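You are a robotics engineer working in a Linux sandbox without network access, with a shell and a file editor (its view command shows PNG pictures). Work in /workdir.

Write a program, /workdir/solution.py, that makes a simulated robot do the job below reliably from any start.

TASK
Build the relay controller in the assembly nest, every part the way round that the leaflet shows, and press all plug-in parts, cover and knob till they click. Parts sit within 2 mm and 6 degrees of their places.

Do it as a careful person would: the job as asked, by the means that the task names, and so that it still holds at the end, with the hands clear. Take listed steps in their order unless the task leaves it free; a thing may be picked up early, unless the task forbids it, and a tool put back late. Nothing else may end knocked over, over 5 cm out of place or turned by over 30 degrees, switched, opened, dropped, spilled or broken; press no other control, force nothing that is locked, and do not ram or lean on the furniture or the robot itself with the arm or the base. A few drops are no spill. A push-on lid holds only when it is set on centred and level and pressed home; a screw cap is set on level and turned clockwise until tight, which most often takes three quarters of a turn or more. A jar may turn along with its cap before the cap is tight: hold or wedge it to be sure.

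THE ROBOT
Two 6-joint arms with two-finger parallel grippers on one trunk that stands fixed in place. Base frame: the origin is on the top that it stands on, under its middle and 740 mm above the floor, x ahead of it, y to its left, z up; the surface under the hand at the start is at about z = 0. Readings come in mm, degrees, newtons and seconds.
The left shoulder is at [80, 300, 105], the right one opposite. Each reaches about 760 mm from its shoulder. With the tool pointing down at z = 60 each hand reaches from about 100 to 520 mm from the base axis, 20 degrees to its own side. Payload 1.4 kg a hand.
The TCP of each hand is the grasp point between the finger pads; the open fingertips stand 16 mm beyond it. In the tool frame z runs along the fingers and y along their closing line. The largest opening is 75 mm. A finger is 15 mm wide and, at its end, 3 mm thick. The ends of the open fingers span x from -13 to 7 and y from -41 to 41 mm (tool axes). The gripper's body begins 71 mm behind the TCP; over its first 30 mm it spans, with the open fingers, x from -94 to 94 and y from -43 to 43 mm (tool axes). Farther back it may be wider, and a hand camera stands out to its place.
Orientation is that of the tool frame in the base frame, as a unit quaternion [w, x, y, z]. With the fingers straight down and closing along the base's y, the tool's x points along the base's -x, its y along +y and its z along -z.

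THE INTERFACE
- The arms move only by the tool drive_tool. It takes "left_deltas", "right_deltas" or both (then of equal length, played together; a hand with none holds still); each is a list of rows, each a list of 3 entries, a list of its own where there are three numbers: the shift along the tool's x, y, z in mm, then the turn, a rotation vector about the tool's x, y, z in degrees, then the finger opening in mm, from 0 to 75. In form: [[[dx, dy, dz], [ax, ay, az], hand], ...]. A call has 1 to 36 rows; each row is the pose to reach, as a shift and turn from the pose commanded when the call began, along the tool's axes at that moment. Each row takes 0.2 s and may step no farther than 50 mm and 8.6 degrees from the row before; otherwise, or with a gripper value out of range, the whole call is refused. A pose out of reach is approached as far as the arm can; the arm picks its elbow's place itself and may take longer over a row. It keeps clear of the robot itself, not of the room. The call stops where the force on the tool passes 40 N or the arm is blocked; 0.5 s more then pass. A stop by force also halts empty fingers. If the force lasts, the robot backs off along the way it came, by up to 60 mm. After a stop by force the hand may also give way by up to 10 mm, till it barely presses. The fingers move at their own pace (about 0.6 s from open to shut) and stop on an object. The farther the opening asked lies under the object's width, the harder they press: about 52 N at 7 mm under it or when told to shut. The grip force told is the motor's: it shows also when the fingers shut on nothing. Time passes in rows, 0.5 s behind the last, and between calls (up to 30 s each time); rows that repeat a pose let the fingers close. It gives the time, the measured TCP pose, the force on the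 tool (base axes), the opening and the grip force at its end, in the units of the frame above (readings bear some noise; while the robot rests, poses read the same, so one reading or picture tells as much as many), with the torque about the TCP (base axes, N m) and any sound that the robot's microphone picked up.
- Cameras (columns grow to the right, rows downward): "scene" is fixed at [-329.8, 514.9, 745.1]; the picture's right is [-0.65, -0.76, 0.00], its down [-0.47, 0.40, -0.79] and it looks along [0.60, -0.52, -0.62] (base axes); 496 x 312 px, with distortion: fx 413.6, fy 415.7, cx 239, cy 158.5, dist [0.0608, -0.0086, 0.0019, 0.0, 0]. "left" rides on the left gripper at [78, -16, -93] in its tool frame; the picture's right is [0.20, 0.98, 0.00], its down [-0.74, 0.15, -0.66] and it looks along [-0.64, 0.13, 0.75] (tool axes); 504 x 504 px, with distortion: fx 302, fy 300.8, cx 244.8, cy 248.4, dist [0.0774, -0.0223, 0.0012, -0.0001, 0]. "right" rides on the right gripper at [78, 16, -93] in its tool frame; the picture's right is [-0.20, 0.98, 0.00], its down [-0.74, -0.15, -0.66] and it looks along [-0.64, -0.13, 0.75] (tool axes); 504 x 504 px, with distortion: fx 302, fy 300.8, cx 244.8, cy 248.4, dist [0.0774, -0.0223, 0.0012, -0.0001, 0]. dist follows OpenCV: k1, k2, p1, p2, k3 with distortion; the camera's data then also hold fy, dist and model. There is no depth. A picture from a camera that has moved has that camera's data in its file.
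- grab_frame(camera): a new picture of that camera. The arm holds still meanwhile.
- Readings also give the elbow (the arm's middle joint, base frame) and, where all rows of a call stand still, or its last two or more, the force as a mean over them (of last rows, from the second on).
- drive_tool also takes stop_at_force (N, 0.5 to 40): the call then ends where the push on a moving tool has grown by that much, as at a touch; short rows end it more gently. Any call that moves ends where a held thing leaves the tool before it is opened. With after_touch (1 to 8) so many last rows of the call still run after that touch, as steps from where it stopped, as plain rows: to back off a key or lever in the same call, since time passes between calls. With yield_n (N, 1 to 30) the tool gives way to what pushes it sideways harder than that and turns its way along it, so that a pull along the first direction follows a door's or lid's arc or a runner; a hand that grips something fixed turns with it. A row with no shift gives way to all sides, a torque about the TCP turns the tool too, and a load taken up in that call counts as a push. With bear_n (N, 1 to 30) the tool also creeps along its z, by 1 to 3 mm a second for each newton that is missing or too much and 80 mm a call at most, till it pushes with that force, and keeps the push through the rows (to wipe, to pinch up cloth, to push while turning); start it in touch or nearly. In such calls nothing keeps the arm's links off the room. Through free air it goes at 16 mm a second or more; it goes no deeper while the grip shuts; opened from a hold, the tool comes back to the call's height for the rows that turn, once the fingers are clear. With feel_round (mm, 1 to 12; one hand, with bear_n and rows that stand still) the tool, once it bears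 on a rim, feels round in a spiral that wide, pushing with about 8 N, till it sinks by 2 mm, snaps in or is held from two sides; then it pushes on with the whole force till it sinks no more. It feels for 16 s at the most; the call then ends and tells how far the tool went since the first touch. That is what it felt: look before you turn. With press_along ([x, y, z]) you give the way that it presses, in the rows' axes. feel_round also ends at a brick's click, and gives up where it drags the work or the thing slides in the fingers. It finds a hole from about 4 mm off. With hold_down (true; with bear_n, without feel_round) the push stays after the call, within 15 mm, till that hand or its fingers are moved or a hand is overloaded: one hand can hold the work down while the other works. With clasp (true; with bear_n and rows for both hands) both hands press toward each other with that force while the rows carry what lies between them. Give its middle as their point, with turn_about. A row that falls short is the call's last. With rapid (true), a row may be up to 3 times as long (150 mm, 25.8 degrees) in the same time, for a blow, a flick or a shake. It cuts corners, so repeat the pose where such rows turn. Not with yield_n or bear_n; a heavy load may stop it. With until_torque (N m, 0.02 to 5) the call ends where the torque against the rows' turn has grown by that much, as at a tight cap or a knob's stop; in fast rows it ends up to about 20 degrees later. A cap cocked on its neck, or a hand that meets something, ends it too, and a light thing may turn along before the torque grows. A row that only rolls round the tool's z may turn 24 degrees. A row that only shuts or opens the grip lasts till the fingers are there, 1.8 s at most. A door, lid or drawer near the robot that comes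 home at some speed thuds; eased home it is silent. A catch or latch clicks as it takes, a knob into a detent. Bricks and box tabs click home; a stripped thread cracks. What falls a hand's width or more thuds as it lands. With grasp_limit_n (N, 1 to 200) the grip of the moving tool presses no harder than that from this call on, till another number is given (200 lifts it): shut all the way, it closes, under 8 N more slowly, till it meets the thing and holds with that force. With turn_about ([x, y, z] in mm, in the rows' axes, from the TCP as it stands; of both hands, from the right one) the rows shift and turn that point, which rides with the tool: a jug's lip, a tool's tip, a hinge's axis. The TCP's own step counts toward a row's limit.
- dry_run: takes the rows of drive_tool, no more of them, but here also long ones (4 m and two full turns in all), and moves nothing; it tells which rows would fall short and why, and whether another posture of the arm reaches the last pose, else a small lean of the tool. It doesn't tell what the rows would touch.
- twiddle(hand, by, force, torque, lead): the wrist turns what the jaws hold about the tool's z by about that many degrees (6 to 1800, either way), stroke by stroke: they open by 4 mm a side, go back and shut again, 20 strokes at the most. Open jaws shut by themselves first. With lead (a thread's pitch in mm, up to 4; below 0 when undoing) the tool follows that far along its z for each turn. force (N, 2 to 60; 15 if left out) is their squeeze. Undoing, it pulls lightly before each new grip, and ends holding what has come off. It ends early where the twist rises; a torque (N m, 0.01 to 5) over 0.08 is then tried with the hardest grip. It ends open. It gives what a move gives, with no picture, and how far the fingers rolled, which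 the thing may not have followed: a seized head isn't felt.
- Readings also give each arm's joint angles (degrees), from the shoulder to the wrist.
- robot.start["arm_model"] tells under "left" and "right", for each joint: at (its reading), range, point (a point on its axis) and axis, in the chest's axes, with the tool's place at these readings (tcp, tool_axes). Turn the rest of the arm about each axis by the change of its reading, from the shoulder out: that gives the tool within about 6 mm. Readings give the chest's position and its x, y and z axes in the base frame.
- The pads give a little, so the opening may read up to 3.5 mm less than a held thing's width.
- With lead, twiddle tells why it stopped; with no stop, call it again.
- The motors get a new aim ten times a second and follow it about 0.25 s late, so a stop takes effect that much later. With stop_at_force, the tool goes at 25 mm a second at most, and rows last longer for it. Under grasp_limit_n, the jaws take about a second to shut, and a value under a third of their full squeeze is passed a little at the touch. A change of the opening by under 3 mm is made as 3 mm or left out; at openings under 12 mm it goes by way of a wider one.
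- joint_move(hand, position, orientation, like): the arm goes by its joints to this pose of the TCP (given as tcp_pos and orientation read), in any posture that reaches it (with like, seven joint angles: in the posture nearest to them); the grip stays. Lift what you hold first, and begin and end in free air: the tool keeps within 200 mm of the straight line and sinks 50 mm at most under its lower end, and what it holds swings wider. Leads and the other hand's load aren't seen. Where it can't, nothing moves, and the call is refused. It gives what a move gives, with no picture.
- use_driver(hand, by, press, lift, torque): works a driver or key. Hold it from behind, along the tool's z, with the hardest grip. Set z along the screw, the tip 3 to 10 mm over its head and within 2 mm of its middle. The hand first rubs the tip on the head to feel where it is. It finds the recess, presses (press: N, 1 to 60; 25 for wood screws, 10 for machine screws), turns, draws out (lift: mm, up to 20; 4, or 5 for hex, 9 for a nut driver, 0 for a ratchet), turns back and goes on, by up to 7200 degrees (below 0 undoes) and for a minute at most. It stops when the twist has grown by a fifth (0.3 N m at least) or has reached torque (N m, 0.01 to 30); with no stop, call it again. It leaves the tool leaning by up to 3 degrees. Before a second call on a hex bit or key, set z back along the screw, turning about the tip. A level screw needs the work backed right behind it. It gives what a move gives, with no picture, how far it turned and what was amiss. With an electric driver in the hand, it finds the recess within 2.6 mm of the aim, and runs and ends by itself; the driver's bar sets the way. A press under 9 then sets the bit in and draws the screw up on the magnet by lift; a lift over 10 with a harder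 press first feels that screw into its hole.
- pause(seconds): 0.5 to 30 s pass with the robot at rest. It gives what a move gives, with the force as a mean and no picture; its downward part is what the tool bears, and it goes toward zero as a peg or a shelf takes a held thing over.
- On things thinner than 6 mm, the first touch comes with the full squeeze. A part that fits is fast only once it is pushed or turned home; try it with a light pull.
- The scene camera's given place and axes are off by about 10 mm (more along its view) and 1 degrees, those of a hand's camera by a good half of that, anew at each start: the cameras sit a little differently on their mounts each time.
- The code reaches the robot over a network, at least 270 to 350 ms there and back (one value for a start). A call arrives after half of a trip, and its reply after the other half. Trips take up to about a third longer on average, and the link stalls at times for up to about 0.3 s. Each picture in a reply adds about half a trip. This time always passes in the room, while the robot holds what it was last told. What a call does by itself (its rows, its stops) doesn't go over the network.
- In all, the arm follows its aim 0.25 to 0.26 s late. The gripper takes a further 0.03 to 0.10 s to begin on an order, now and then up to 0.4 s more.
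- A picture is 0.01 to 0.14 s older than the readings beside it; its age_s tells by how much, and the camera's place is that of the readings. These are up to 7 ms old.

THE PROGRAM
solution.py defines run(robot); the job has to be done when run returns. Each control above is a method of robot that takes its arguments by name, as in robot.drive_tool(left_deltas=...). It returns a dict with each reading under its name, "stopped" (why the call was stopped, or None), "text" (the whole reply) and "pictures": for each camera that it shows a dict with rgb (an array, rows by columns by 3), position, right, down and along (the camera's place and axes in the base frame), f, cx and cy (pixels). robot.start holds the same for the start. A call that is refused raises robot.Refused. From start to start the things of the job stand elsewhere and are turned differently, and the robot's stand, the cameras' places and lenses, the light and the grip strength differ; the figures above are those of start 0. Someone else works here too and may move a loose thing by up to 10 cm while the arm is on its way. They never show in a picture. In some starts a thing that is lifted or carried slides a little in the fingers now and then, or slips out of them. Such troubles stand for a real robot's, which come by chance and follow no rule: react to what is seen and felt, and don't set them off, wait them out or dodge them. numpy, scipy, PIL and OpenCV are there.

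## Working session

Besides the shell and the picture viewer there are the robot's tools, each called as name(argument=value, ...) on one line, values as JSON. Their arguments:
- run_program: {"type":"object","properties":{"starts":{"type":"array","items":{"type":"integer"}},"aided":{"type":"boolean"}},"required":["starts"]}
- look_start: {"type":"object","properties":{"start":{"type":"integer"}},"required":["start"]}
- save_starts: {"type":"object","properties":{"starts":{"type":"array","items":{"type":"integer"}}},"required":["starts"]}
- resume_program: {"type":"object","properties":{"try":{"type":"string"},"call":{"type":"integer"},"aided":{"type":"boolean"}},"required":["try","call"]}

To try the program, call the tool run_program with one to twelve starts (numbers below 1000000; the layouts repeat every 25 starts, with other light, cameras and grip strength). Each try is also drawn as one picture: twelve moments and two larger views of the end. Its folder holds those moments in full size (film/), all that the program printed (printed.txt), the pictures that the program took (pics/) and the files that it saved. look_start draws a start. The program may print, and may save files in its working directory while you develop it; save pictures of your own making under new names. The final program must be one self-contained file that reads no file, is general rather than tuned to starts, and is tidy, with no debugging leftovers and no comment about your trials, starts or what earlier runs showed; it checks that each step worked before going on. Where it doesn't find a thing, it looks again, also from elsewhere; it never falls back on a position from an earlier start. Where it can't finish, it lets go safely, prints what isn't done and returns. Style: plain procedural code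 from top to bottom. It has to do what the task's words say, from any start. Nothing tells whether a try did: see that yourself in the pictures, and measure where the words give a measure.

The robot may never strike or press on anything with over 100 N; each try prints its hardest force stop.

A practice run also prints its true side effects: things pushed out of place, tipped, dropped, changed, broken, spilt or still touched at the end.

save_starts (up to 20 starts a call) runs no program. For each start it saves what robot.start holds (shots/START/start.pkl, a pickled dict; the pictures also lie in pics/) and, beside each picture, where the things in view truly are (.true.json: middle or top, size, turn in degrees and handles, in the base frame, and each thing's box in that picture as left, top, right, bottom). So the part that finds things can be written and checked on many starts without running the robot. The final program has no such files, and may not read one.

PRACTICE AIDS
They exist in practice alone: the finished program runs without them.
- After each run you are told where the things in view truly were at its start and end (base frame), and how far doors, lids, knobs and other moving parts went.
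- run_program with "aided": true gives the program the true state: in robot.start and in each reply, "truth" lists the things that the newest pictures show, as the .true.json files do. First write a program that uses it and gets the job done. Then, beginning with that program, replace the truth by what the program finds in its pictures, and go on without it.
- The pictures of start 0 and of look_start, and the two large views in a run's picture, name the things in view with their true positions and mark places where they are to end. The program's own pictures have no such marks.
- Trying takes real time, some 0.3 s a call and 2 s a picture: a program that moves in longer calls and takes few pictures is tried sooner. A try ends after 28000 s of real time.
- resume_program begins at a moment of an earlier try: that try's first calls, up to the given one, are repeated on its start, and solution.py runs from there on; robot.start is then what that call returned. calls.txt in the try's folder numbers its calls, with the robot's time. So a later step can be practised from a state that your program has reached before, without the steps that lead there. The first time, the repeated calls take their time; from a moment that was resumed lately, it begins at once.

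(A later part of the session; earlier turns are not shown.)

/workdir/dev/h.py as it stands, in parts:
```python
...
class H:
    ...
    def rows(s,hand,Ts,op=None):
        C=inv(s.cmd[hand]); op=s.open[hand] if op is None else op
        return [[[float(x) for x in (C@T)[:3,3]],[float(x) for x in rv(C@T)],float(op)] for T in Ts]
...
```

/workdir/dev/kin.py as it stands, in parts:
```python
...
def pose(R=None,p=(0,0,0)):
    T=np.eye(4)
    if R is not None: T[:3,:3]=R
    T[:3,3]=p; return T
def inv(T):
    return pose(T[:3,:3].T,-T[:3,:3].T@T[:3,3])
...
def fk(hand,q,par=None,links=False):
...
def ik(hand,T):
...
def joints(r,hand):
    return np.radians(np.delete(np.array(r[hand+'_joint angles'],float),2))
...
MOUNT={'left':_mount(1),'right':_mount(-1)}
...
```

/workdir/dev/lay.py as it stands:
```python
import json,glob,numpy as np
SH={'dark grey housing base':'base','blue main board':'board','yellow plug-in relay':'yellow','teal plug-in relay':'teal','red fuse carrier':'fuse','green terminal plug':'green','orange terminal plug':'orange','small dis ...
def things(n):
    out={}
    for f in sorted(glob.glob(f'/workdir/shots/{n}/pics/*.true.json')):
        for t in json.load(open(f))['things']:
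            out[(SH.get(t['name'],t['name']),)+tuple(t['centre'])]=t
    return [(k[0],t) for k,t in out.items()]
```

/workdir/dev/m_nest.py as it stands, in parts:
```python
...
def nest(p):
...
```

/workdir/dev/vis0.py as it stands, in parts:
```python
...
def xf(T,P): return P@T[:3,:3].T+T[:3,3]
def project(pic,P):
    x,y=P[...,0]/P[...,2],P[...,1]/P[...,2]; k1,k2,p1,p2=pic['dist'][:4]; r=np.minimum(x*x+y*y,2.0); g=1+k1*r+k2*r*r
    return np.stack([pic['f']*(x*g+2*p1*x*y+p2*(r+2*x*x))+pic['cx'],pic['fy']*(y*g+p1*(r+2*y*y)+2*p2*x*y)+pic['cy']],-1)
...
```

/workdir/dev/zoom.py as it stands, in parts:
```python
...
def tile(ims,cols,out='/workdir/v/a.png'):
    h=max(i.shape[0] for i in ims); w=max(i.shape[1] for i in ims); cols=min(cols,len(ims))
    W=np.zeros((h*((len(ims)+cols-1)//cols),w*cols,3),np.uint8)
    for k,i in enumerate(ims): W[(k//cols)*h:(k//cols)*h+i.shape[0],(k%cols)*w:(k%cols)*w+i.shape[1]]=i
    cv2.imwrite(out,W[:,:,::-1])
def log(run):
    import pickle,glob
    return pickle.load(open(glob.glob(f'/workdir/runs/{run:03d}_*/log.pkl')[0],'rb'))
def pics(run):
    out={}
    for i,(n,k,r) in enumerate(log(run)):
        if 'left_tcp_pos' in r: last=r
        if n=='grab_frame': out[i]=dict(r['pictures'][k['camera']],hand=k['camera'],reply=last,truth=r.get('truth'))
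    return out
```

View /workdir/v/a.png

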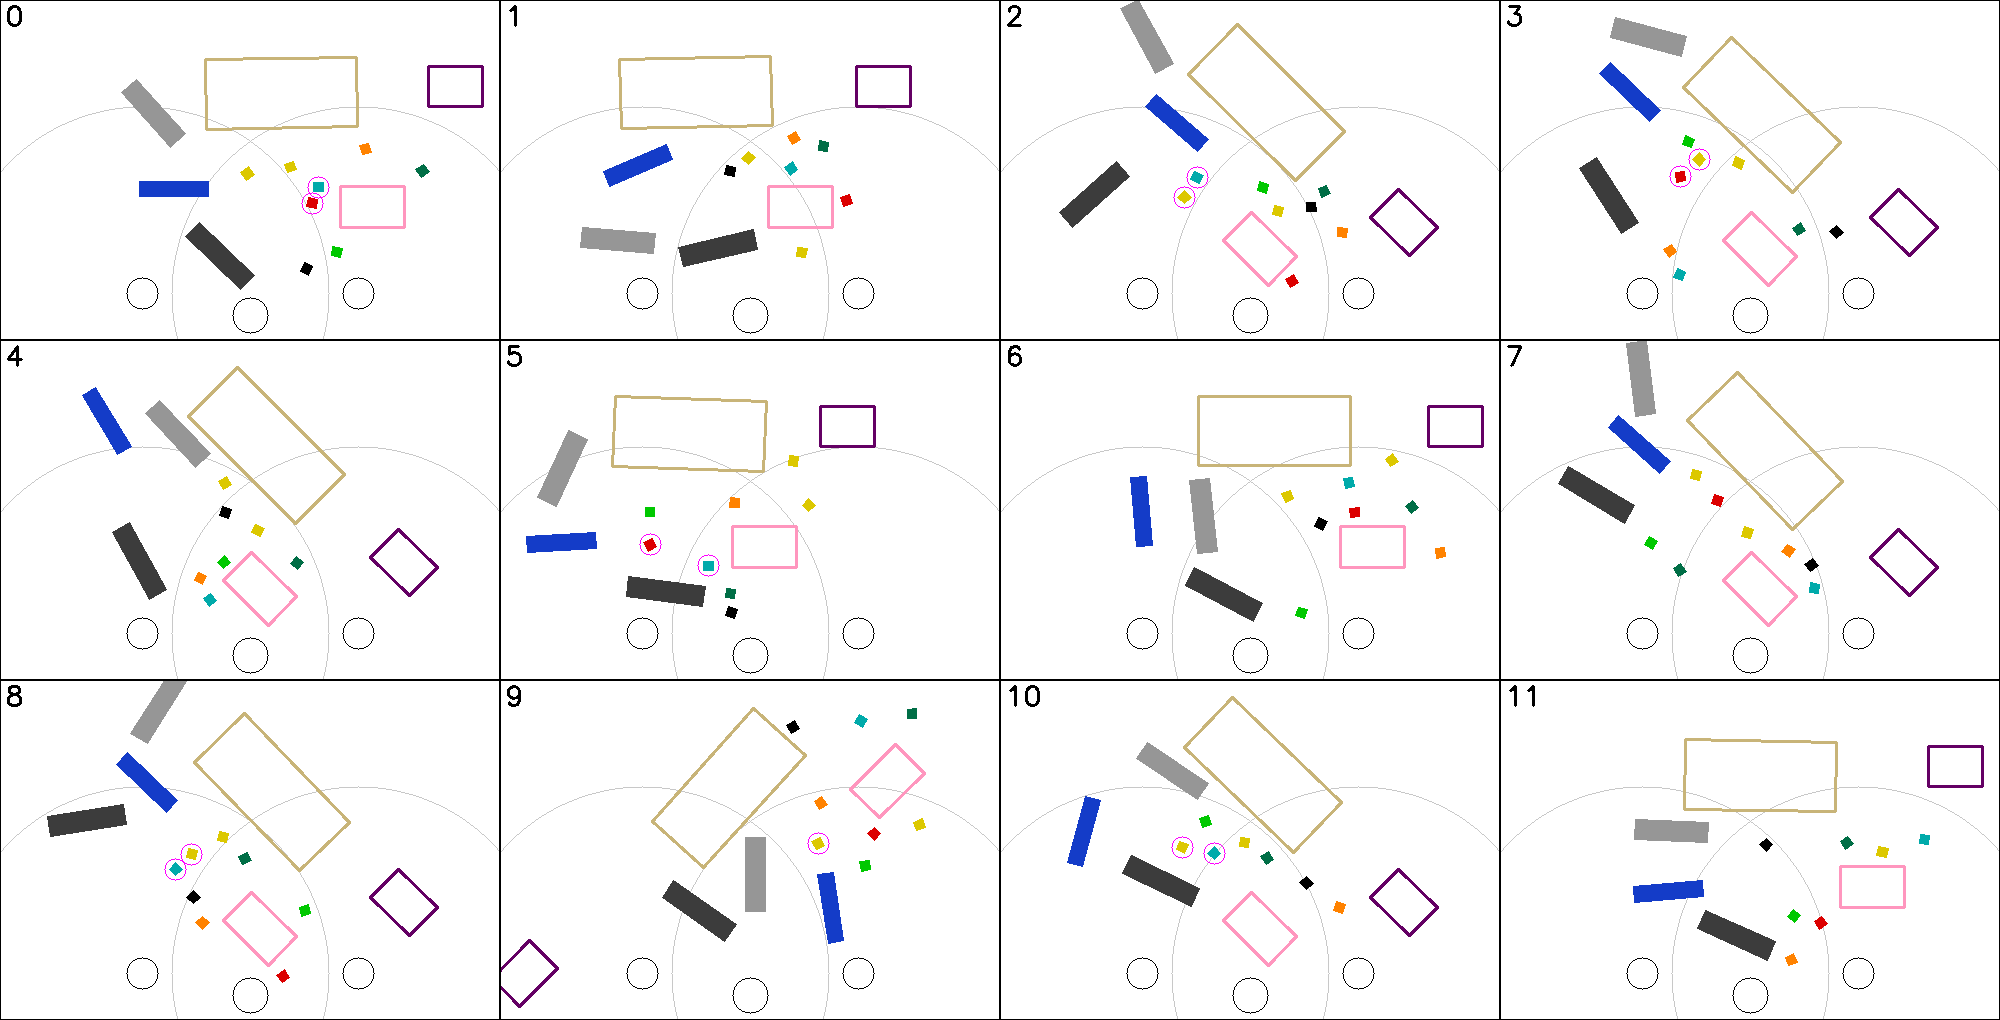

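View /workdir/v/b.png

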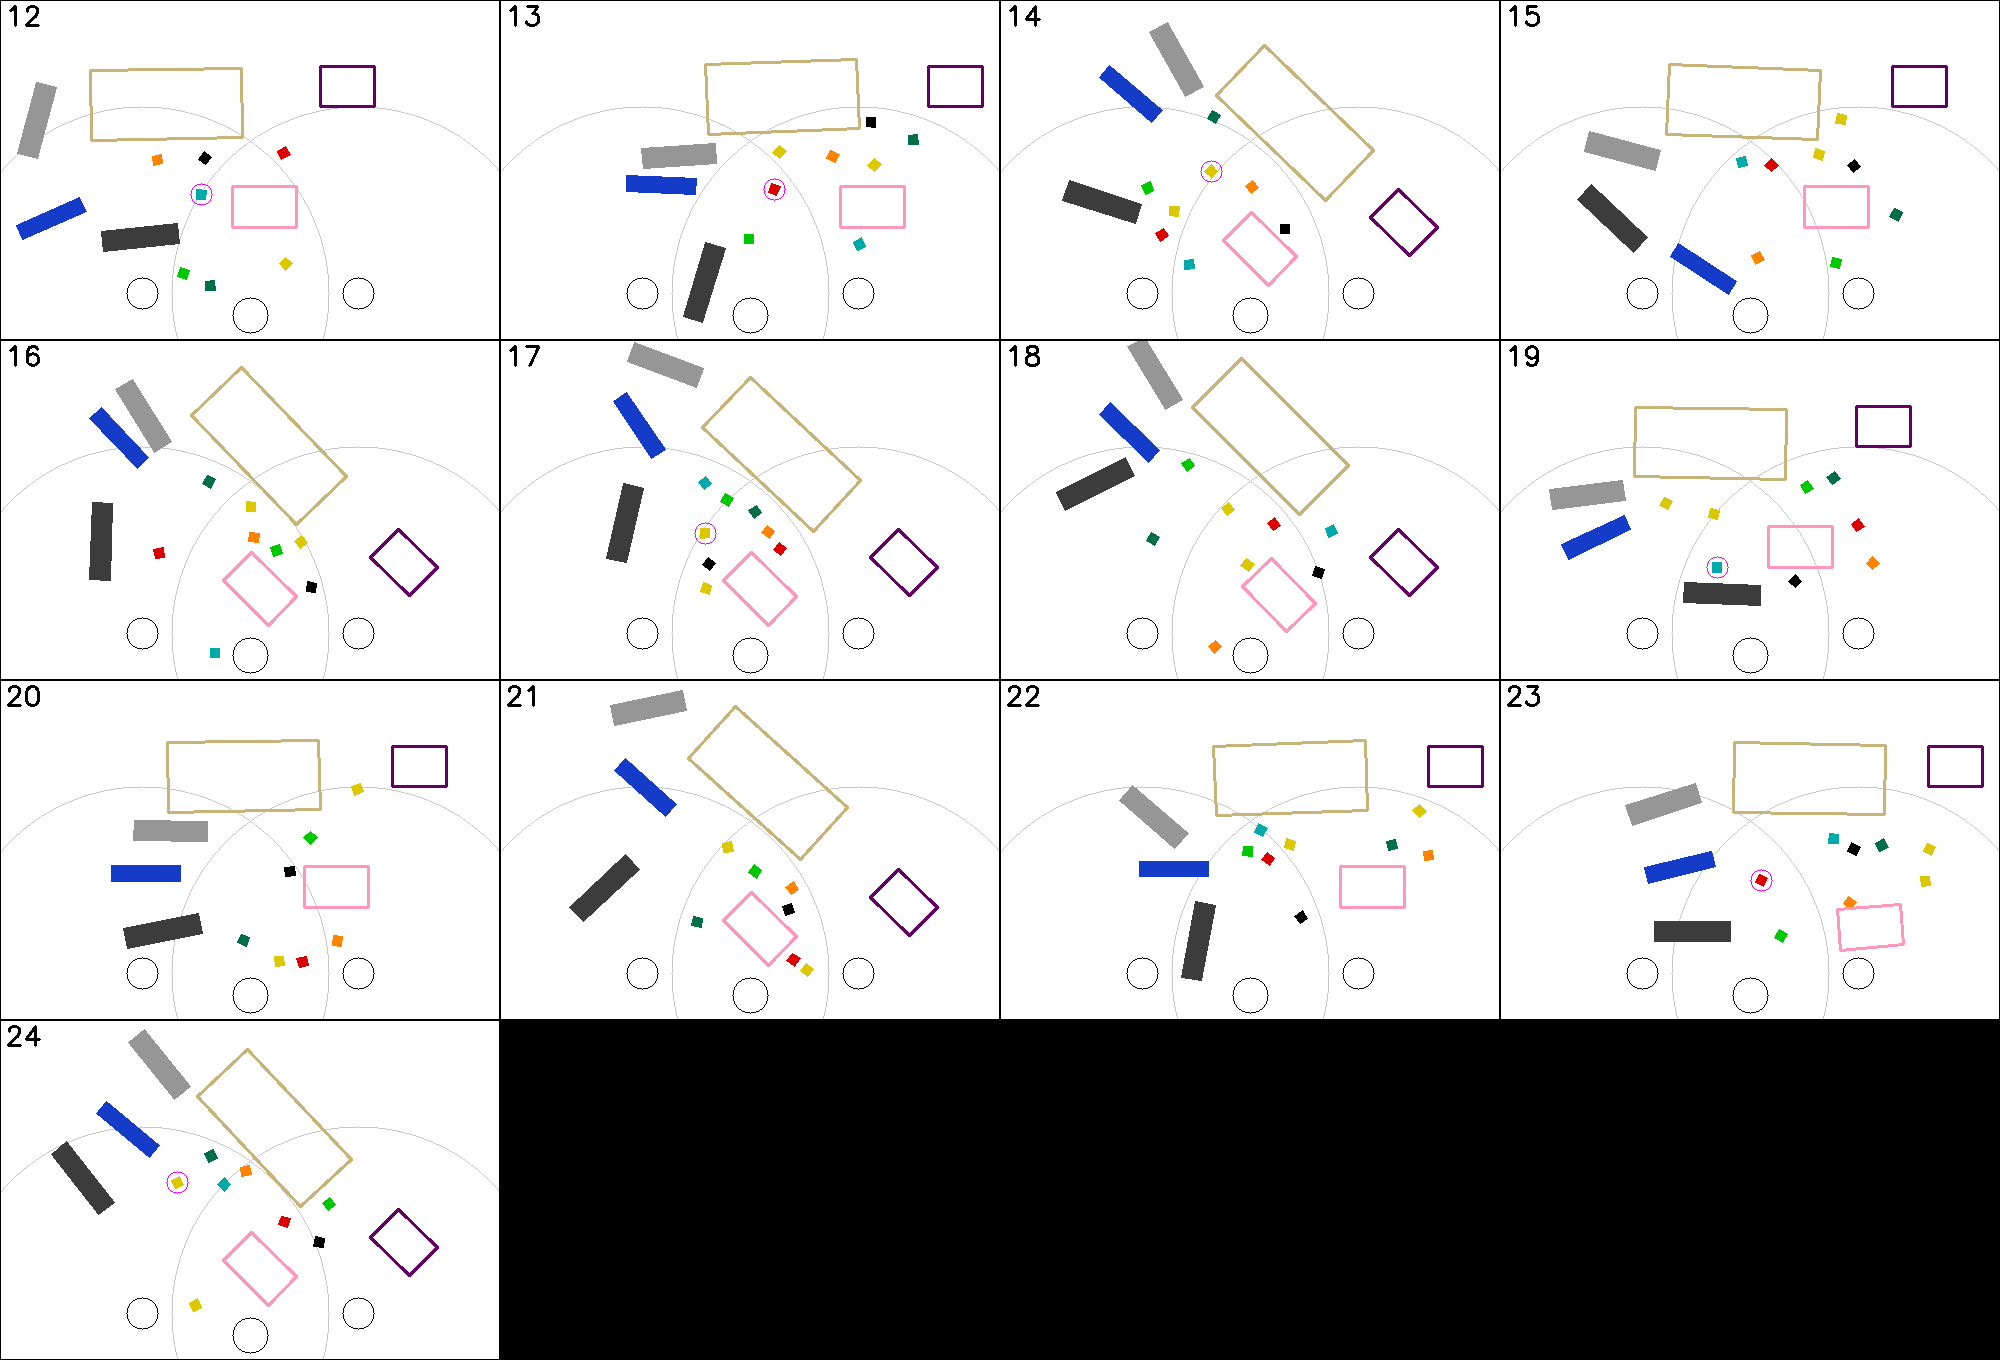

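```bash
cd /workdir/dev
python - <<'E'
from zoom import *
P=pics(8); P6=pics(6)
print([(i,p['hand'],p['reply'][p['hand']+'_finger_gap']) for i,p in P.items() if i<46])
print([(i,p['hand']) for i,p in P6.items()])
tile([P[i]['rgb'] for i in (13,30,36)]+[P6[i]['rgb'] for i in list(P6)[3:12:3]],3)
E
```

```text
[(5, 'left', 74.9), (7, 'left', 54.9), (9, 'left', 35.0), (11, 'left', 15.0), (13, 'left', 0.0), (17, 'right', 74.9), (19, 'right', 54.9), (21, 'right', 35.0), (23, 'right', 15.0), (25, 'right', 0.0), (30, 'right', 0.0), (32, 'right', 0.0), (34, 'right', 0.0), (36, 'right', 0.0), (38, 'right', 0.0), (40, 'right', 0.0), (42, 'right', 0.0)]
[(4, 'right'), (6, 'right'), (8, 'right'), (10, 'right'), (12, 'right'), (17, 'right'), (19, 'right'), (23, 'right'), (25, 'right'), (29, 'right'), (31, 'right'), (35, 'right'), (37, 'right'), (41, 'right'), (43, 'right'), (45, 'left'), (47, 'left'), (49, 'left'), (51, 'left'), (55, 'right'), (57, 'right'), (59, 'right'), (61, 'right'), (63, 'right'), (65, 'right'), (67, 'right'), (69, 'right'), (71, 'right')]
```

View /workdir/v/a.png

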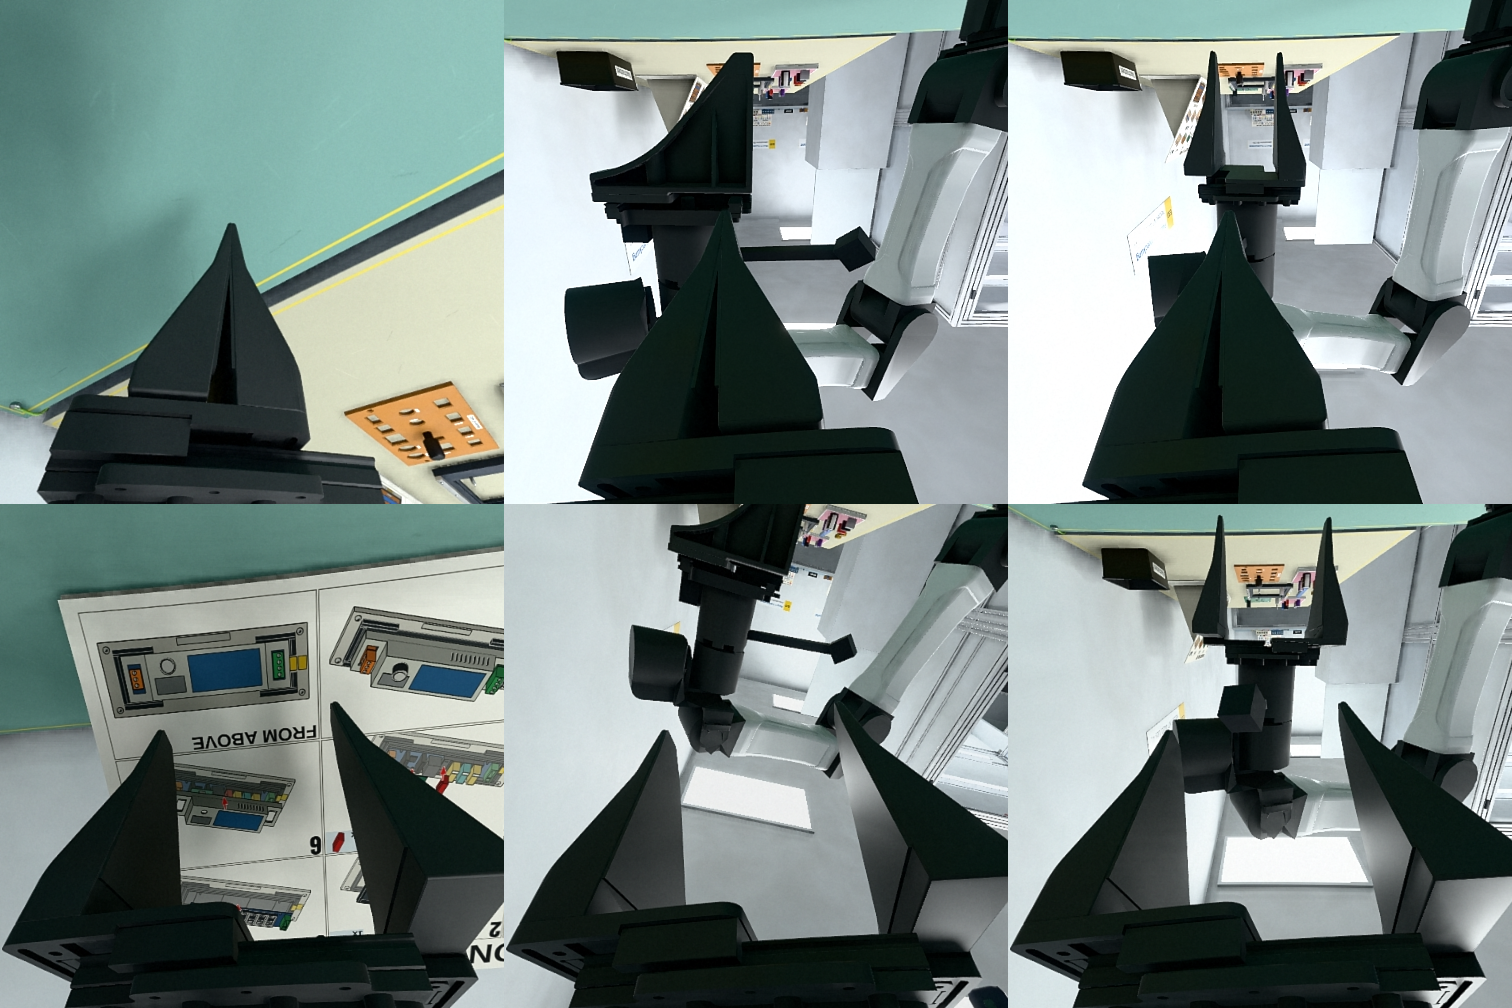

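```bash
mkdir -p /workdir/src; cd /workdir/dev; cat > /tmp/sv.py <<'E'
import sys; sys.path.insert(0,'/workdir/dev')
from vis0 import *
import m_finger,pickle
np.set_printoptions(precision=1,suppress=True,linewidth=200)
pic=pickle.load(open('/workdir/shots/0/start.pkl','rb'))['pictures']['left']
X,Y=np.meshgrid(np.arange(10,880,30),np.arange(-150,700,30)); G=np.c_[X.ravel(),Y.ravel(),0*X.ravel()]
G=G[(np.hypot(G[:,0]-60,G[:,1]-300)>90)&(np.hypot(G[:,0],G[:,1])>70)&(np.hypot(G[:,0]-60,G[:,1]-300)<800)]
wt=np.where(G[:,1]<0,.4,1)*np.where(np.abs(G[:,1]-300)>280,.5,1)
rg=np.random.default_rng(0); C=[]
pts=np.array([[x,y,z] for x,z in((-13,16),(7,16),(-94,-55),(94,-93),(-94,-101),(-100,-200)) for y in(-43,43)])
while len(C)<15000:
    q=rg.uniform([-100,-60,10,-80,15,-112],[80,50,140,82,165,112]); q=np.round(q/5)*5; T,L=fk('left',np.radians(q),links=True); P=xf(T,pts); cam=T@MOUNT['left']
    if cam[2,2]>-.6 or P[:,1].min()<70 or P[:,0].min()<60 or ((P[:,2]<310)&(P[:,0]>290)).any() or P[:,2].min()<150: continue
    if min(np.hypot(*(P[:,:2]-[60,300]).T).min(),999)<120: continue
    c=xf(inv(cam),G); u=project(pic,c); ok=(c[:,2]>50)&(np.abs(c[:,:2]/c[:,2:]).max(1)<1)&(u>12).all(1)&(u[:,0]<492)&(u[:,1]<400)&~((u[:,1]>195)&(np.abs(u[:,0]-230)<25+(u[:,1]-195)*.65))
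    o=cam[:3,3]; d=G-o; n=np.linalg.norm(d,axis=1); d=d/n[:,None]
    for a,b in ((np.array([60,300,0]),L[0]),(L[0],L[1]),(L[1],L[2]),(L[2],L[3])):
        for f in(0,.25,.5,.75,1):
            w=a+(b-a)*f-o; t=d@w; ok&=~((t>0)&(w@w-t*t<50**2))
    C.append((q,ok*np.minimum(1,(420/n)*np.sqrt(-d[:,2])),cam))
Q=np.array([c[1] for c in C]); 
def val(A):
    A=np.sort(A,-2); return ((A[...,-1,:]+.6*A[...,-2,:]+.2*A[...,-3,:])*wt).sum(-1)/wt.sum()
sel=list(range(6))
for it in range(4):
    for k in range(len(sel)):
        top=np.sort(Q[[s for j,s in enumerate(sel) if j!=k]],0)[-3:]
        sc=np.concatenate([val(np.concatenate([np.broadcast_to(top,(len(b),)+top.shape),b[:,None]],1)) for b in np.array_split(Q,10)]); sel[k]=sc.argmax()
    print(sc.max())
for s in sel: print(C[s][0],C[s][2][:3,3],C[s][2][:3,2],fk('left',np.radians(C[s][0]))[:3,3])
cnt=(Q[sel]>0).sum(0); M=np.full((29,29),' ')
for g,c in zip(G,cnt): M[28-(g[0]-10)//30,28-(g[1]+150)//30]=str(c)
print('\n'.join(' '.join(r) for r in M))
E
time python /tmp/sv.py
```

```text
1.2027667912633968
1.2179094944989872
1.2179094944989872
1.2179094944989872
[ -15.  -25.  120.   75.  120. -110.] [214.3 486.7 310.6] [ 0.1 -0.2 -1. ] [229.  468.4 190.9]
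[-60. -10.  85.  80.  40. 110.] [300.6 464.3 475.9] [ 0.2 -0.  -1. ] [329.3 458.6 357.5]
[-65. -20. 105.  80.  65. 110.] [282.1 469.7 357.4] [-0.2 -0.  -1. ] [257.7 469.  237.9]
[ -5. -30. 115.  80.  45.  90.] [224.1 175.9 380.2] [ 0.1 -0.1 -1. ] [240.7 166.5 259.7]
[-35. -35. 110.  80.  75.  60.] [212.4 249.9 318. ] [ 0.2  0.7 -0.7] [240.8 329.1 229.6]
[-10. -10.  80.  80.  55. 110.] [347.5 217.5 471.2] [ 0.2  0.1 -1. ] [368.2 223.1 351.2]
                  1 1 2 2 2 2 1 1 1                      
          1 1 1 1 1 2 2 2 2 2 2 2 2 2 2 1 1              
      2 2 2 1 1 1 2 2 2 2 2 2 2 2 2 2 2 2 2 2 1          
  2 2 2 2 2 2 3 2 2 2 2 2 2 2 2 2 2 2 2 2 2 2 2 1 1      
2 2 2 2 2 2 3 3 3 3 2 2 2 2 2 2 2 2 2 2 2 2 2 2 1 1 0 0  
2 2 2 2 2 3 3 3 3 3 3 2 2 2 2 2 2 2 2 2 2 2 2 2 2 1 0 0 0
2 2 2 2 3 3 3 3 3 3 3 3 2 2 2 2 2 2 2 2 2 2 2 2 2 0 1 0 0
2 2 3 3 3 3 3 3 3 3 3 3 2 2 2 2 2 2 2 2 2 2 3 3 3 2 1 0 0
2 3 3 3 3 3 3 3 3 3 3 3 2 2 2 2 2 2 2 3 3 3 3 3 3 2 1 1 0
2 3 3 3 3 3 3 3 3 3 3 3 2 2 2 2 3 3 3 3 3 3 3 3 2 2 2 1 0
2 2 3 3 3 3 3 3 3 3 3 4 4 4 3 3 3 3 3 3 3 3 3 3 2 2 2 1 0
2 2 2 3 3 3 3 3 3 3 4 4 4 3 2 2 2 3 3 3 3 3 3 3 2 2 2 2 0
2 2 2 2 3 3 2 2 2 2 4 4 4 3 2 2 2 3 3 3 3 3 3 2 2 2 2 2 0
1 3 3 3 3 3 2 2 2 2 3 4 4 3 2 2 2 2 3 3 3 3 3 2 2 2 2 2 1
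2 3 3 3 4 3 3 3 3 3 3 4 5 5 3 3 2 2 3 3 3 3 3 2 2 2 2 2 1
2 3 3 3 2 2 2 3 3 3 3 4 4 3 2 3 2 3 3 3 3 3 2 2 2 2 2 2 2
2 3 3 2 2 2 2 2 3 3 3 2 3 3 2 2 1 2 3 3 3 3 2 2 2 2 2 2 2
2 3 2 2 2 2 2 2 3 3 2 2 3 3 2 2 3 2 2 2 3 2 2 2 2 2 2 2 2
2 2 2 2 2 2 2 2 3 2 2 2 3 3 3 2 3 2 2 2 2 2 2 2 2 2 2 2 2
2 2 2 2 2 2 2 3 2 2 2 2 2 3 3 2 3 2 2 2 2 2 2 2 2 2 2 2 1
1 1 2 2 2 2 1 1 1 2 2 2 2 3 3 3 3 2 2 2 2 2 2 2 2 2 2 1 1
1 1 2 2 2 1 2 1 1 2 2 2 2 3 3 3 3 2 2 3 2 2 2 2 2 1 1 1 1
1 1 2 2 2 2 2 2 1 1 2 2 2 2 4 3 3 3 3 2 2 2 2 2 1 1 1 1 1
1 1 2 2 1 2 2 2 2 2 1 2 2 2 3 3 3 4 3 2 2 2 1 1 1 1 1 1 1
1 1 2 2 2 2 2 2 2 2 2 2       2 3 3 2 2 2 1 1 1 1 1 1 1 1
1 1 1 2 2 2 2 2 2 2 2           3 3 2 1 1 1 1 1 1 1 1 1 1
1 1 1 2 2 2 2 2 2 2 1           3 3 2 1 1 1 1   1 1 1 1 1
1 1 1 2 2 2 2 2 1 1 1           2 2 2 1 1 1       1 1 0 0
1 0 1 1 1 1 1 0 0 0 0           1 1 1 1 1           0 0 0
real	7m44.850s
user	7m42.142s
sys	0m1.556s
```

```bash
cd /workdir/dev; python - <<'E'
from vis0 import *; import time
q=np.radians([0,20,80,70,90,0])
t=time.time()
for i in range(2000): fk('left',q)
print('fk ms',(time.time()-t)/2)
A=np.random.rand(400,3); B=np.random.rand(3,150)
t=time.time()
for i in range(2000): (A@B).max(1)
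print('mm ms',(time.time()-t)/2)
t=time.time()
for i in range(2000): Rot.from_rotvec([.1,.2,.3]).as_matrix()
print('rot ms',(time.time()-t)/2)
t=time.time()
for i in range(2000): cv2.Rodrigues(np.array([.1,.2,.3]))
print('rod ms',(time.time()-t)/2)
import os; print(os.environ.get('OMP_NUM_THREADS'),cv2.getNumThreads())
E
python - <<'E'
import sys; sys.path.insert(0,'/workdir/dev')
from zoom import *; from kin import *
np.set_printoptions(precision=2,suppress=True,linewidth=200)
for run in (7,8):
  R={'left':[],'right':[]}
  for n,k,r in log(run):
    if n=='joint_move':
        h=k['hand']; w,x,y,z=k['orientation']; q=ik(h,pose(Rot.from_quat([x,y,z,w]).as_matrix(),k['position']))
        R[h].append(np.r_[np.degrees(joints(r,h)-q),np.array(r[h+'_tcp_pos'])-k['position']])
  for h in R:
    if R[h]: print(run,h,len(R[h]),np.mean(R[h],0),np.std(R[h],0))
L=log(8); print(L[1][2]['text']); print({k:v for k,v in L[1][2].items() if k not in('text','pictures')}.keys())
E
```

```text
fk ms 0.030898690223693848
mm ms 0.03459131717681885
rot ms 0.004167675971984863
rod ms 0.005936980247497559
None 2
7 left 80 [-0.02  0.04  0.05 -0.07 -0.03  0.01  0.12 -0.09 -0.35] [0.12 0.34 0.46 0.3  0.25 0.21 0.73 1.06 1.66]
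7 right 124 [ 0.07  0.05  0.   -0.04  0.01 -0.   -0.04  0.43 -0.28] [0.16 0.33 0.35 0.3  0.19 0.17 0.92 0.89 2.2 ]
8 left 23 [-0.    0.11 -0.04 -0.04 -0.03  0.09  0.22 -0.23 -0.31] [0.12 0.28 0.31 0.25 0.26 0.27 0.85 0.88 1.55]
8 right 98 [ 0.05  0.04 -0.01 -0.02  0.03  0.03  0.06  0.35 -0.1 ] [0.19 0.34 0.34 0.29 0.2  0.17 0.86 0.88 2.08]
t: 1.3
left_tcp_pos: [399.0, 295.6, 116.4]
left_orientation: [-0.007, 0.0, 1.0, -0.003]
left_contact_force: [0.5, -0.3, 0.4]
left_ft_torque: [0.0, 0.01, -0.04]
left_finger_gap: 74.9
left_grip_force: 0.0
left_joint angles: [0.4, 25.7, 0.0, 75.1, 80.0, 89.6, 0.5]
left_elbow: [194.0, 299.0, 342.8]
right_tcp_pos: [299.0, -400.6, 221.3]
right_orientation: [0.171, 0.173, 0.969, -0.035]
right_contact_force: [0.4, 0.6, 1.7]
right_ft_torque: [0.04, 0.0, 0.02]
right_finger_gap: 74.9
right_grip_force: 0.0
right_joint angles: [-22.6, -7.7, 0.0, 89.3, 78.3, 89.6, -2.4]
right_elbow: [45.9, -294.0, 367.1]
chest position: [0.0, 0.0, 105.0]
chest axes: [[1.0, -0.0001, 0.0], [0.0001, 1.0, 0.0], [0.0, 0.0, 1.0]]
dict_keys(['stopped', 't', 'left_tcp_pos', 'left_orientation', 'left_contact_force', 'left_ft_torque', 'left_finger_gap', 'left_grip_force', 'left_joint angles', 'left_elbow', 'right_tcp_pos', 'right_orientation', 'right_contact_force', 'right_ft_torque', 'right_finger_gap', 'right_grip_force', 'right_joint angles', 'right_elbow', 'chest position', 'chest axes'])
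```

```bash
cd /workdir/src; cat > 10_geometry.py <<'E'
"""Builds the relay controller in the assembly nest.

Lengths are in mm and angles in radians unless degrees are named. A pose is a 4 x 4 matrix.
The world frame is the robot's base frame, levelled so that the mat lies at z = 0.
"""
import itertools

import cv2
import numpy as np
from scipy.spatial import ConvexHull
from scipy.spatial.transform import Rotation


# ---------------------------------------------------------------- poses

def pose(rotation=None, place=(0, 0, 0)):
    T = np.eye(4)
    if rotation is not None:
        T[:3, :3] = rotation
    T[:3, 3] = place
    return T


def shift(x=0, y=0, z=0):
    return pose(None, (x, y, z))


def twist(step):
    """The pose of a shift (first three numbers) and a rotation vector (last three)."""
    return pose(Rotation.from_rotvec(step[3:]).as_matrix(), step[:3])


def untwist(T):
    return np.concatenate([T[:3, 3], Rotation.from_matrix(T[:3, :3]).as_rotvec()])


def hinge(axis, angle, place=(0, 0, 0)):
    """A turn about coordinate axis 0, 1 or 2."""
    T = pose(None, place)
    i, j = (axis + 1) % 3, (axis + 2) % 3
    T[i, i] = T[j, j] = np.cos(angle)
    T[j, i] = np.sin(angle)
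    T[i, j] = -T[j, i]
    return T


def pitched(degrees):
    return hinge(1, np.radians(degrees))


def yawed(degrees):
    return hinge(2, np.radians(degrees))


def inverse(T):
    return pose(T[:3, :3].T, -T[:3, :3].T @ T[:3, 3])


def moved(T, points):
    return points @ T[:3, :3].T + T[:3, 3]


def raised(T, height):
    return shift(z=height) @ T


def apart(A, B):
    """Distance in mm and angle in degrees between two poses."""
    step = untwist(inverse(A) @ B)
    return np.linalg.norm(step[:3]), np.degrees(np.linalg.norm(step[3:]))


def unit(vectors):
    return vectors / np.maximum(np.linalg.norm(vectors, axis=-1, keepdims=True), 1e-9)


def nearest_rotation(matrix):
    u, _, vt = np.linalg.svd(matrix)
    return u @ vt
E
cat > 20_arms.py <<'E'
# ---------------------------------------------------------------- the arms

SIDE = {"left": 1, "right": -1}
OTHER = {"left": "right", "right": "left"}
LOWEST = np.radians([-148, -88, 2, -88, 2, -118])
HIGHEST = np.radians([173, 118, 175, 88, 178, 118])
JOINT_AXES = [2, 1, 1, 1, 0, 2]
SHOULDER, UPPER_ARM, FOREARM, WRIST, HAND = 20, 264, (-60, 0, 245), 74, (44, 0, 166.3)
LINK_MASSES = [(1, (0, 0, 132), 1.4), (2, (-30, 0, 122), 1.0), (3, (0, 0, 37), 0.45),
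               (5, (0, 0, 16), 0.4), (5, (9, 0, 86), 0.8)]
MOUNT = {hand: pose(nearest_rotation(np.array([[0.2027 * s, -0.7387, -0.6428], [0.9792, 0.1529 * s, 0.1330 * s],
                                               [0, -0.6564, 0.7544]])), (77.5, -16 * s, -92.8))
         for hand, s in SIDE.items()}
SAG = np.radians([0, 0.035, 0.1, 0.33, 0.66, 0.07])

# What is learnt about each arm: its stand's pose, joint offsets, sag per N m and the camera's seat.
STAND, OFFSETS, GIVE, SEAT = slice(0, 6), slice(6, 12), slice(12, 18), slice(18, 24)

# Everything that the program knows at the moment; filled in by begin().
NOW = {}


def joint_signs(hand):
    return np.array([-SIDE[hand], 1, 1, 1, -SIDE[hand], -SIDE[hand]])


def chain(hand, q):
    """The frames of the six joints and of the tool, for an arm that is exactly as read."""
    angles = joint_signs(hand) * (q - [0, 0, 0, 0, np.pi / 2, 0])
    places = [(60, 300 * SIDE[hand], 105), (SHOULDER, 0, 0), (0, 0, UPPER_ARM), FOREARM, (0, 0, WRIST), (0, 0, 0)]
    frames = [np.eye(4)]
    for axis, angle, place in zip(JOINT_AXES, angles, places):
        frames.append(frames[-1] @ hinge(axis, angle, place))
    return np.array(frames[1:] + [frames[-1] @ shift(*HAND)])


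def unchain(hand, T, slack=0.0):
    """The joint angles of chain() for a tool pose, or None if it is too far off."""
    wrist = T[:3, 3] - T[:3, :3] @ HAND - (60, 300 * SIDE[hand], 105)
    heading = np.arctan2(wrist[1], wrist[0])
    R = hinge(2, -heading)[:3, :3] @ T[:3, :3]
    pitch = np.arctan2(R[0, 2], R[2, 2])
    out = np.hypot(wrist[0], wrist[1]) - SHOULDER - WRIST * np.sin(pitch)
    up = wrist[2] - WRIST * np.cos(pitch)
    forearm = np.hypot(FOREARM[0], FOREARM[2])
    cosine = (out ** 2 + up ** 2 - UPPER_ARM ** 2 - forearm ** 2) / (2 * UPPER_ARM * forearm)
    if abs(cosine) > 1 + slack:
        return None
    bend = np.arccos(np.clip(cosine, -1, 1))
    lean = np.arctan2(out, up) - np.arctan2(forearm * np.sin(bend), UPPER_ARM + forearm * np.cos(bend))
    elbow = bend - np.arctan2(FOREARM[0], FOREARM[2])
    nod = (pitch - lean - elbow + np.pi) % (2 * np.pi) - np.pi
    angles = [heading, lean, elbow, nod, np.arcsin(np.clip(-R[1, 2], -1, 1)), np.arctan2(R[1, 0], R[1, 1])]
    return joint_signs(hand) * angles + [0, 0, 0, 0, np.pi / 2, 0]


def joint_axes(hand, frames):
    return frames[np.arange(6), :3, JOINT_AXES] * joint_signs(hand)[:, None]


def gravity_torques(hand, q):
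    """N m on each joint from the arm's own weight."""
    frames = chain(hand, q)
    axes = joint_axes(hand, frames)
    torques = np.zeros(6)
    for link, centre, mass in LINK_MASSES:
        lever = (frames[link, :3, :3] @ centre + frames[link, :3, 3] - frames[:6, :3, 3])[:link + 1]
        torques[:link + 1] += 0.00981 * mass * (axes[:link + 1, 1] * lever[:, 0] - axes[:link + 1, 0] * lever[:, 1])
    return torques


def reading_error(hand, q):
    learnt = NOW["learnt"][hand]
    return learnt[OFFSETS] + learnt[GIVE] * gravity_torques(hand, q)


def true_chain(hand, q):
    """Where the joints and the tool are in the world when the joints read q."""
    return twist(NOW["learnt"][hand][STAND]) @ chain(hand, q + reading_error(hand, q))


def tool_pose(hand, q=None):
    return true_chain(hand, NOW["joints"][hand] if q is None else q)[-1]


def camera_seat(hand):
    return MOUNT[hand] @ twist(NOW["learnt"][hand][SEAT])


def spare(q):
    """Degrees left to the nearest joint limit, or to the stretched elbow."""
    return np.degrees(min((q - LOWEST).min(), (HIGHEST - q).min(), q[2] - np.radians(18)))


def joints_for(hand, T, margin=2.0):
    """The joint readings at which the tool truly has pose T, or None if that is out of reach."""
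    true = unchain(hand, inverse(twist(NOW["learnt"][hand][STAND])) @ T)
    if true is None or spare(true) < margin - 8:
        return None
    q = true - reading_error(hand, true - reading_error(hand, true))
    return q if spare(q) >= margin else None


def read_pose(reply, hand):
    w, x, y, z = reply[hand + "_orientation"]
    return pose(Rotation.from_quat([x, y, z, w]).as_matrix(), reply[hand + "_tcp_pos"])


def note(reply):
    NOW["reply"] = reply
    for hand in SIDE:
        NOW["joints"][hand] = unchain(hand, read_pose(reply, hand), slack=1)
        NOW["gap"][hand] = reply[hand + "_finger_gap"]
    return reply


def in_between(hand, path):
    """The joint path cut up into steps that drive_tool takes as rows, slower near both ends."""
    fine = [a + (b - a) * f for a, b in zip(path, path[1:]) for f in np.arange(1, 41) / 40]
    fine = np.array([path[0]] + fine)
    tools = [chain(hand, q)[-1] for q in fine]
    lengths = [max(mm / 44, degrees / 7.8, 1e-6) for mm, degrees in map(apart, tools, tools[1:])]
    way = np.concatenate([[0], np.cumsum(lengths)])
    steps = np.minimum(1.0, np.minimum(np.arange(1, 999) * 0.4, 1))
    count = next(n for n in range(1, 999) if np.minimum(steps[:n], steps[:n][::-1]).sum() >= way[-1])
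    marks = np.cumsum(np.minimum(steps[:count], steps[:count][::-1]))
    return list(np.stack([np.interp(marks / marks[-1] * way[-1], way, joint) for joint in fine.T], 1))


def send(rows, opening=None, **options):
    """Commands rows of joint angles for one or both hands; tells why the motion was cut short, if it was."""
    count = max(map(len, rows.values()))
    for first in range(0, count, 36):
        arguments, ends = {}, {}
        for hand, path in rows.items():
            if opening is not None:
                NOW["opening"][hand] = opening
            back = inverse(chain(hand, NOW["command"][hand])[-1])
            part = [path[min(i, len(path) - 1)] for i in range(first, min(first + 36, count))]
            steps = [untwist(back @ chain(hand, q)[-1]) for q in part]
            arguments[hand + "_deltas"] = [[s[:3].tolist(), np.degrees(s[3:]).tolist(), float(NOW["opening"][hand])]
                                           for s in steps]
            ends[hand] = part[-1]
        reply = note(NOW["robot"].drive_tool(**arguments, **options))
        if reply["stopped"]:
            NOW["command"].update({hand: NOW["joints"][hand] for hand in rows})
            return reply["stopped"]
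        NOW["command"].update(ends)
    return None


def restate(hand):
    """Commands the pose that the hand is read at, so that the robot and the program agree on the command."""
    reply = NOW["reply"]
    NOW["command"][hand] = NOW["joints"][hand]
    note(NOW["robot"].joint_move(hand=hand, position=reply[hand + "_tcp_pos"], orientation=reply[hand + "_orientation"],
                                 like=reply[hand + "_joint angles"]))


def begin(robot):
    NOW.clear()
    NOW.update(robot=robot, joints={}, gap={}, opening={}, things={}, held={}, sightings=[],
               learnt={hand: np.concatenate([np.zeros(12), SAG, np.zeros(6)]) for hand in SIDE})
    note(robot.start)
    NOW["command"] = dict(NOW["joints"])
    NOW["opening"] = {hand: min(75, round(NOW["gap"][hand])) for hand in SIDE}
E
cat > ../dev/logger.py <<'E'
# ---- development logging
import pickle as _pk, time as _tm
class Logged:
    def __init__(s,r): s.r=r; s.start=r.start; s.Refused=r.Refused; s.n=0; s.f=open('log.pkl','wb'); _pk.dump(('start',{},r.start),s.f); s.t0=_tm.time()
    def __getattr__(s,name):
        def f(**k):
            try: r=getattr(s.r,name)(**k)
            except s.Refused as e:
                _pk.dump((name,k,str(e)),s.f); s.f.flush(); print('REFUSED',name,e); raise
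            s.n+=1; _pk.dump((name,k,r),s.f); s.f.flush(); return r
        return f
E
cat > ../build.sh <<'E'
#!/bin/bash
# build.sh [experiment file]  -> lib.py (library only) and solution.py
cd /workdir
python - "$@" <<'P'
import glob,sys
lib='\n\n'.join(open(f).read() for f in sorted(glob.glob('src/*.py')))
open('dev/lib.py','w').write(lib)
if len(sys.argv)>1: open('solution.py','w').write(lib if sys.argv[1]=='final' else lib+'\n\n'+open('dev/logger.py').read()+'\n\n'+open(sys.argv[1]).read())
P
E
chmod +x ../build.sh; mkdir -p ../exp; cat > ../exp/survey.py <<'E'
SURVEY=[[0,-25,115,80,90,0],[-15,-25,120,75,120,-110],[-35,-35,110,80,75,60],[-5,-30,115,80,45,90],[-10,-10,80,80,55,110],[-60,-10,85,80,40,110],[-65,-20,105,80,65,110]]
def run(robot):
    robot=Logged(robot); begin(robot)
    for h in SIDE: restate(h)
    for k,q in enumerate(SURVEY):
        s=send({h:in_between(h,[NOW['command'][h],np.radians(q)]) for h in SIDE},opening=35 if k==0 else 0)
        if s: print(k,s)
        for h in SIDE: robot.grab_frame(camera=h)
    print('real',round(_tm.time()-robot.t0),'robot',NOW['reply']['t'],_tm.strftime('%H:%M:%S'))
E
cd ..; ./build.sh exp/survey.py; cd dev; python - <<'E'
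from lib import *; import kin,pickle,time
class R: start=pickle.load(open('/workdir/shots/0/start.pkl','rb'))
begin(R); q=np.radians([10,20,80,70,60,30])
for h in SIDE: print(np.abs(chain(h,q)[-1]-kin.fk(h,q)).max(), np.abs(unchain(h,kin.fk(h,q))-q).max(), gravity_torques(h,q).round(2), np.degrees(joints_for(h,tool_pose(h,q))-q).round(3))
t=time.time()
for i in range(1000): joints_for(h,tool_pose(h,q))
print(time.time()-t, len(in_between('left',[q,q+.001])), len(in_between('left',[q,q+.5])))
E
```

```text
0.0 4.440892098500626e-16 [ 0.    8.5   5.53  0.23  0.39 -0.04] [ 0.  0.  0.  0. -0. -0.]
0.0 4.440892098500626e-16 [ 0.    8.5   5.53  0.23  0.39 -0.04] [ 0.  0.  0.  0. -0. -0.]
0.3014078140258789 1 15
```

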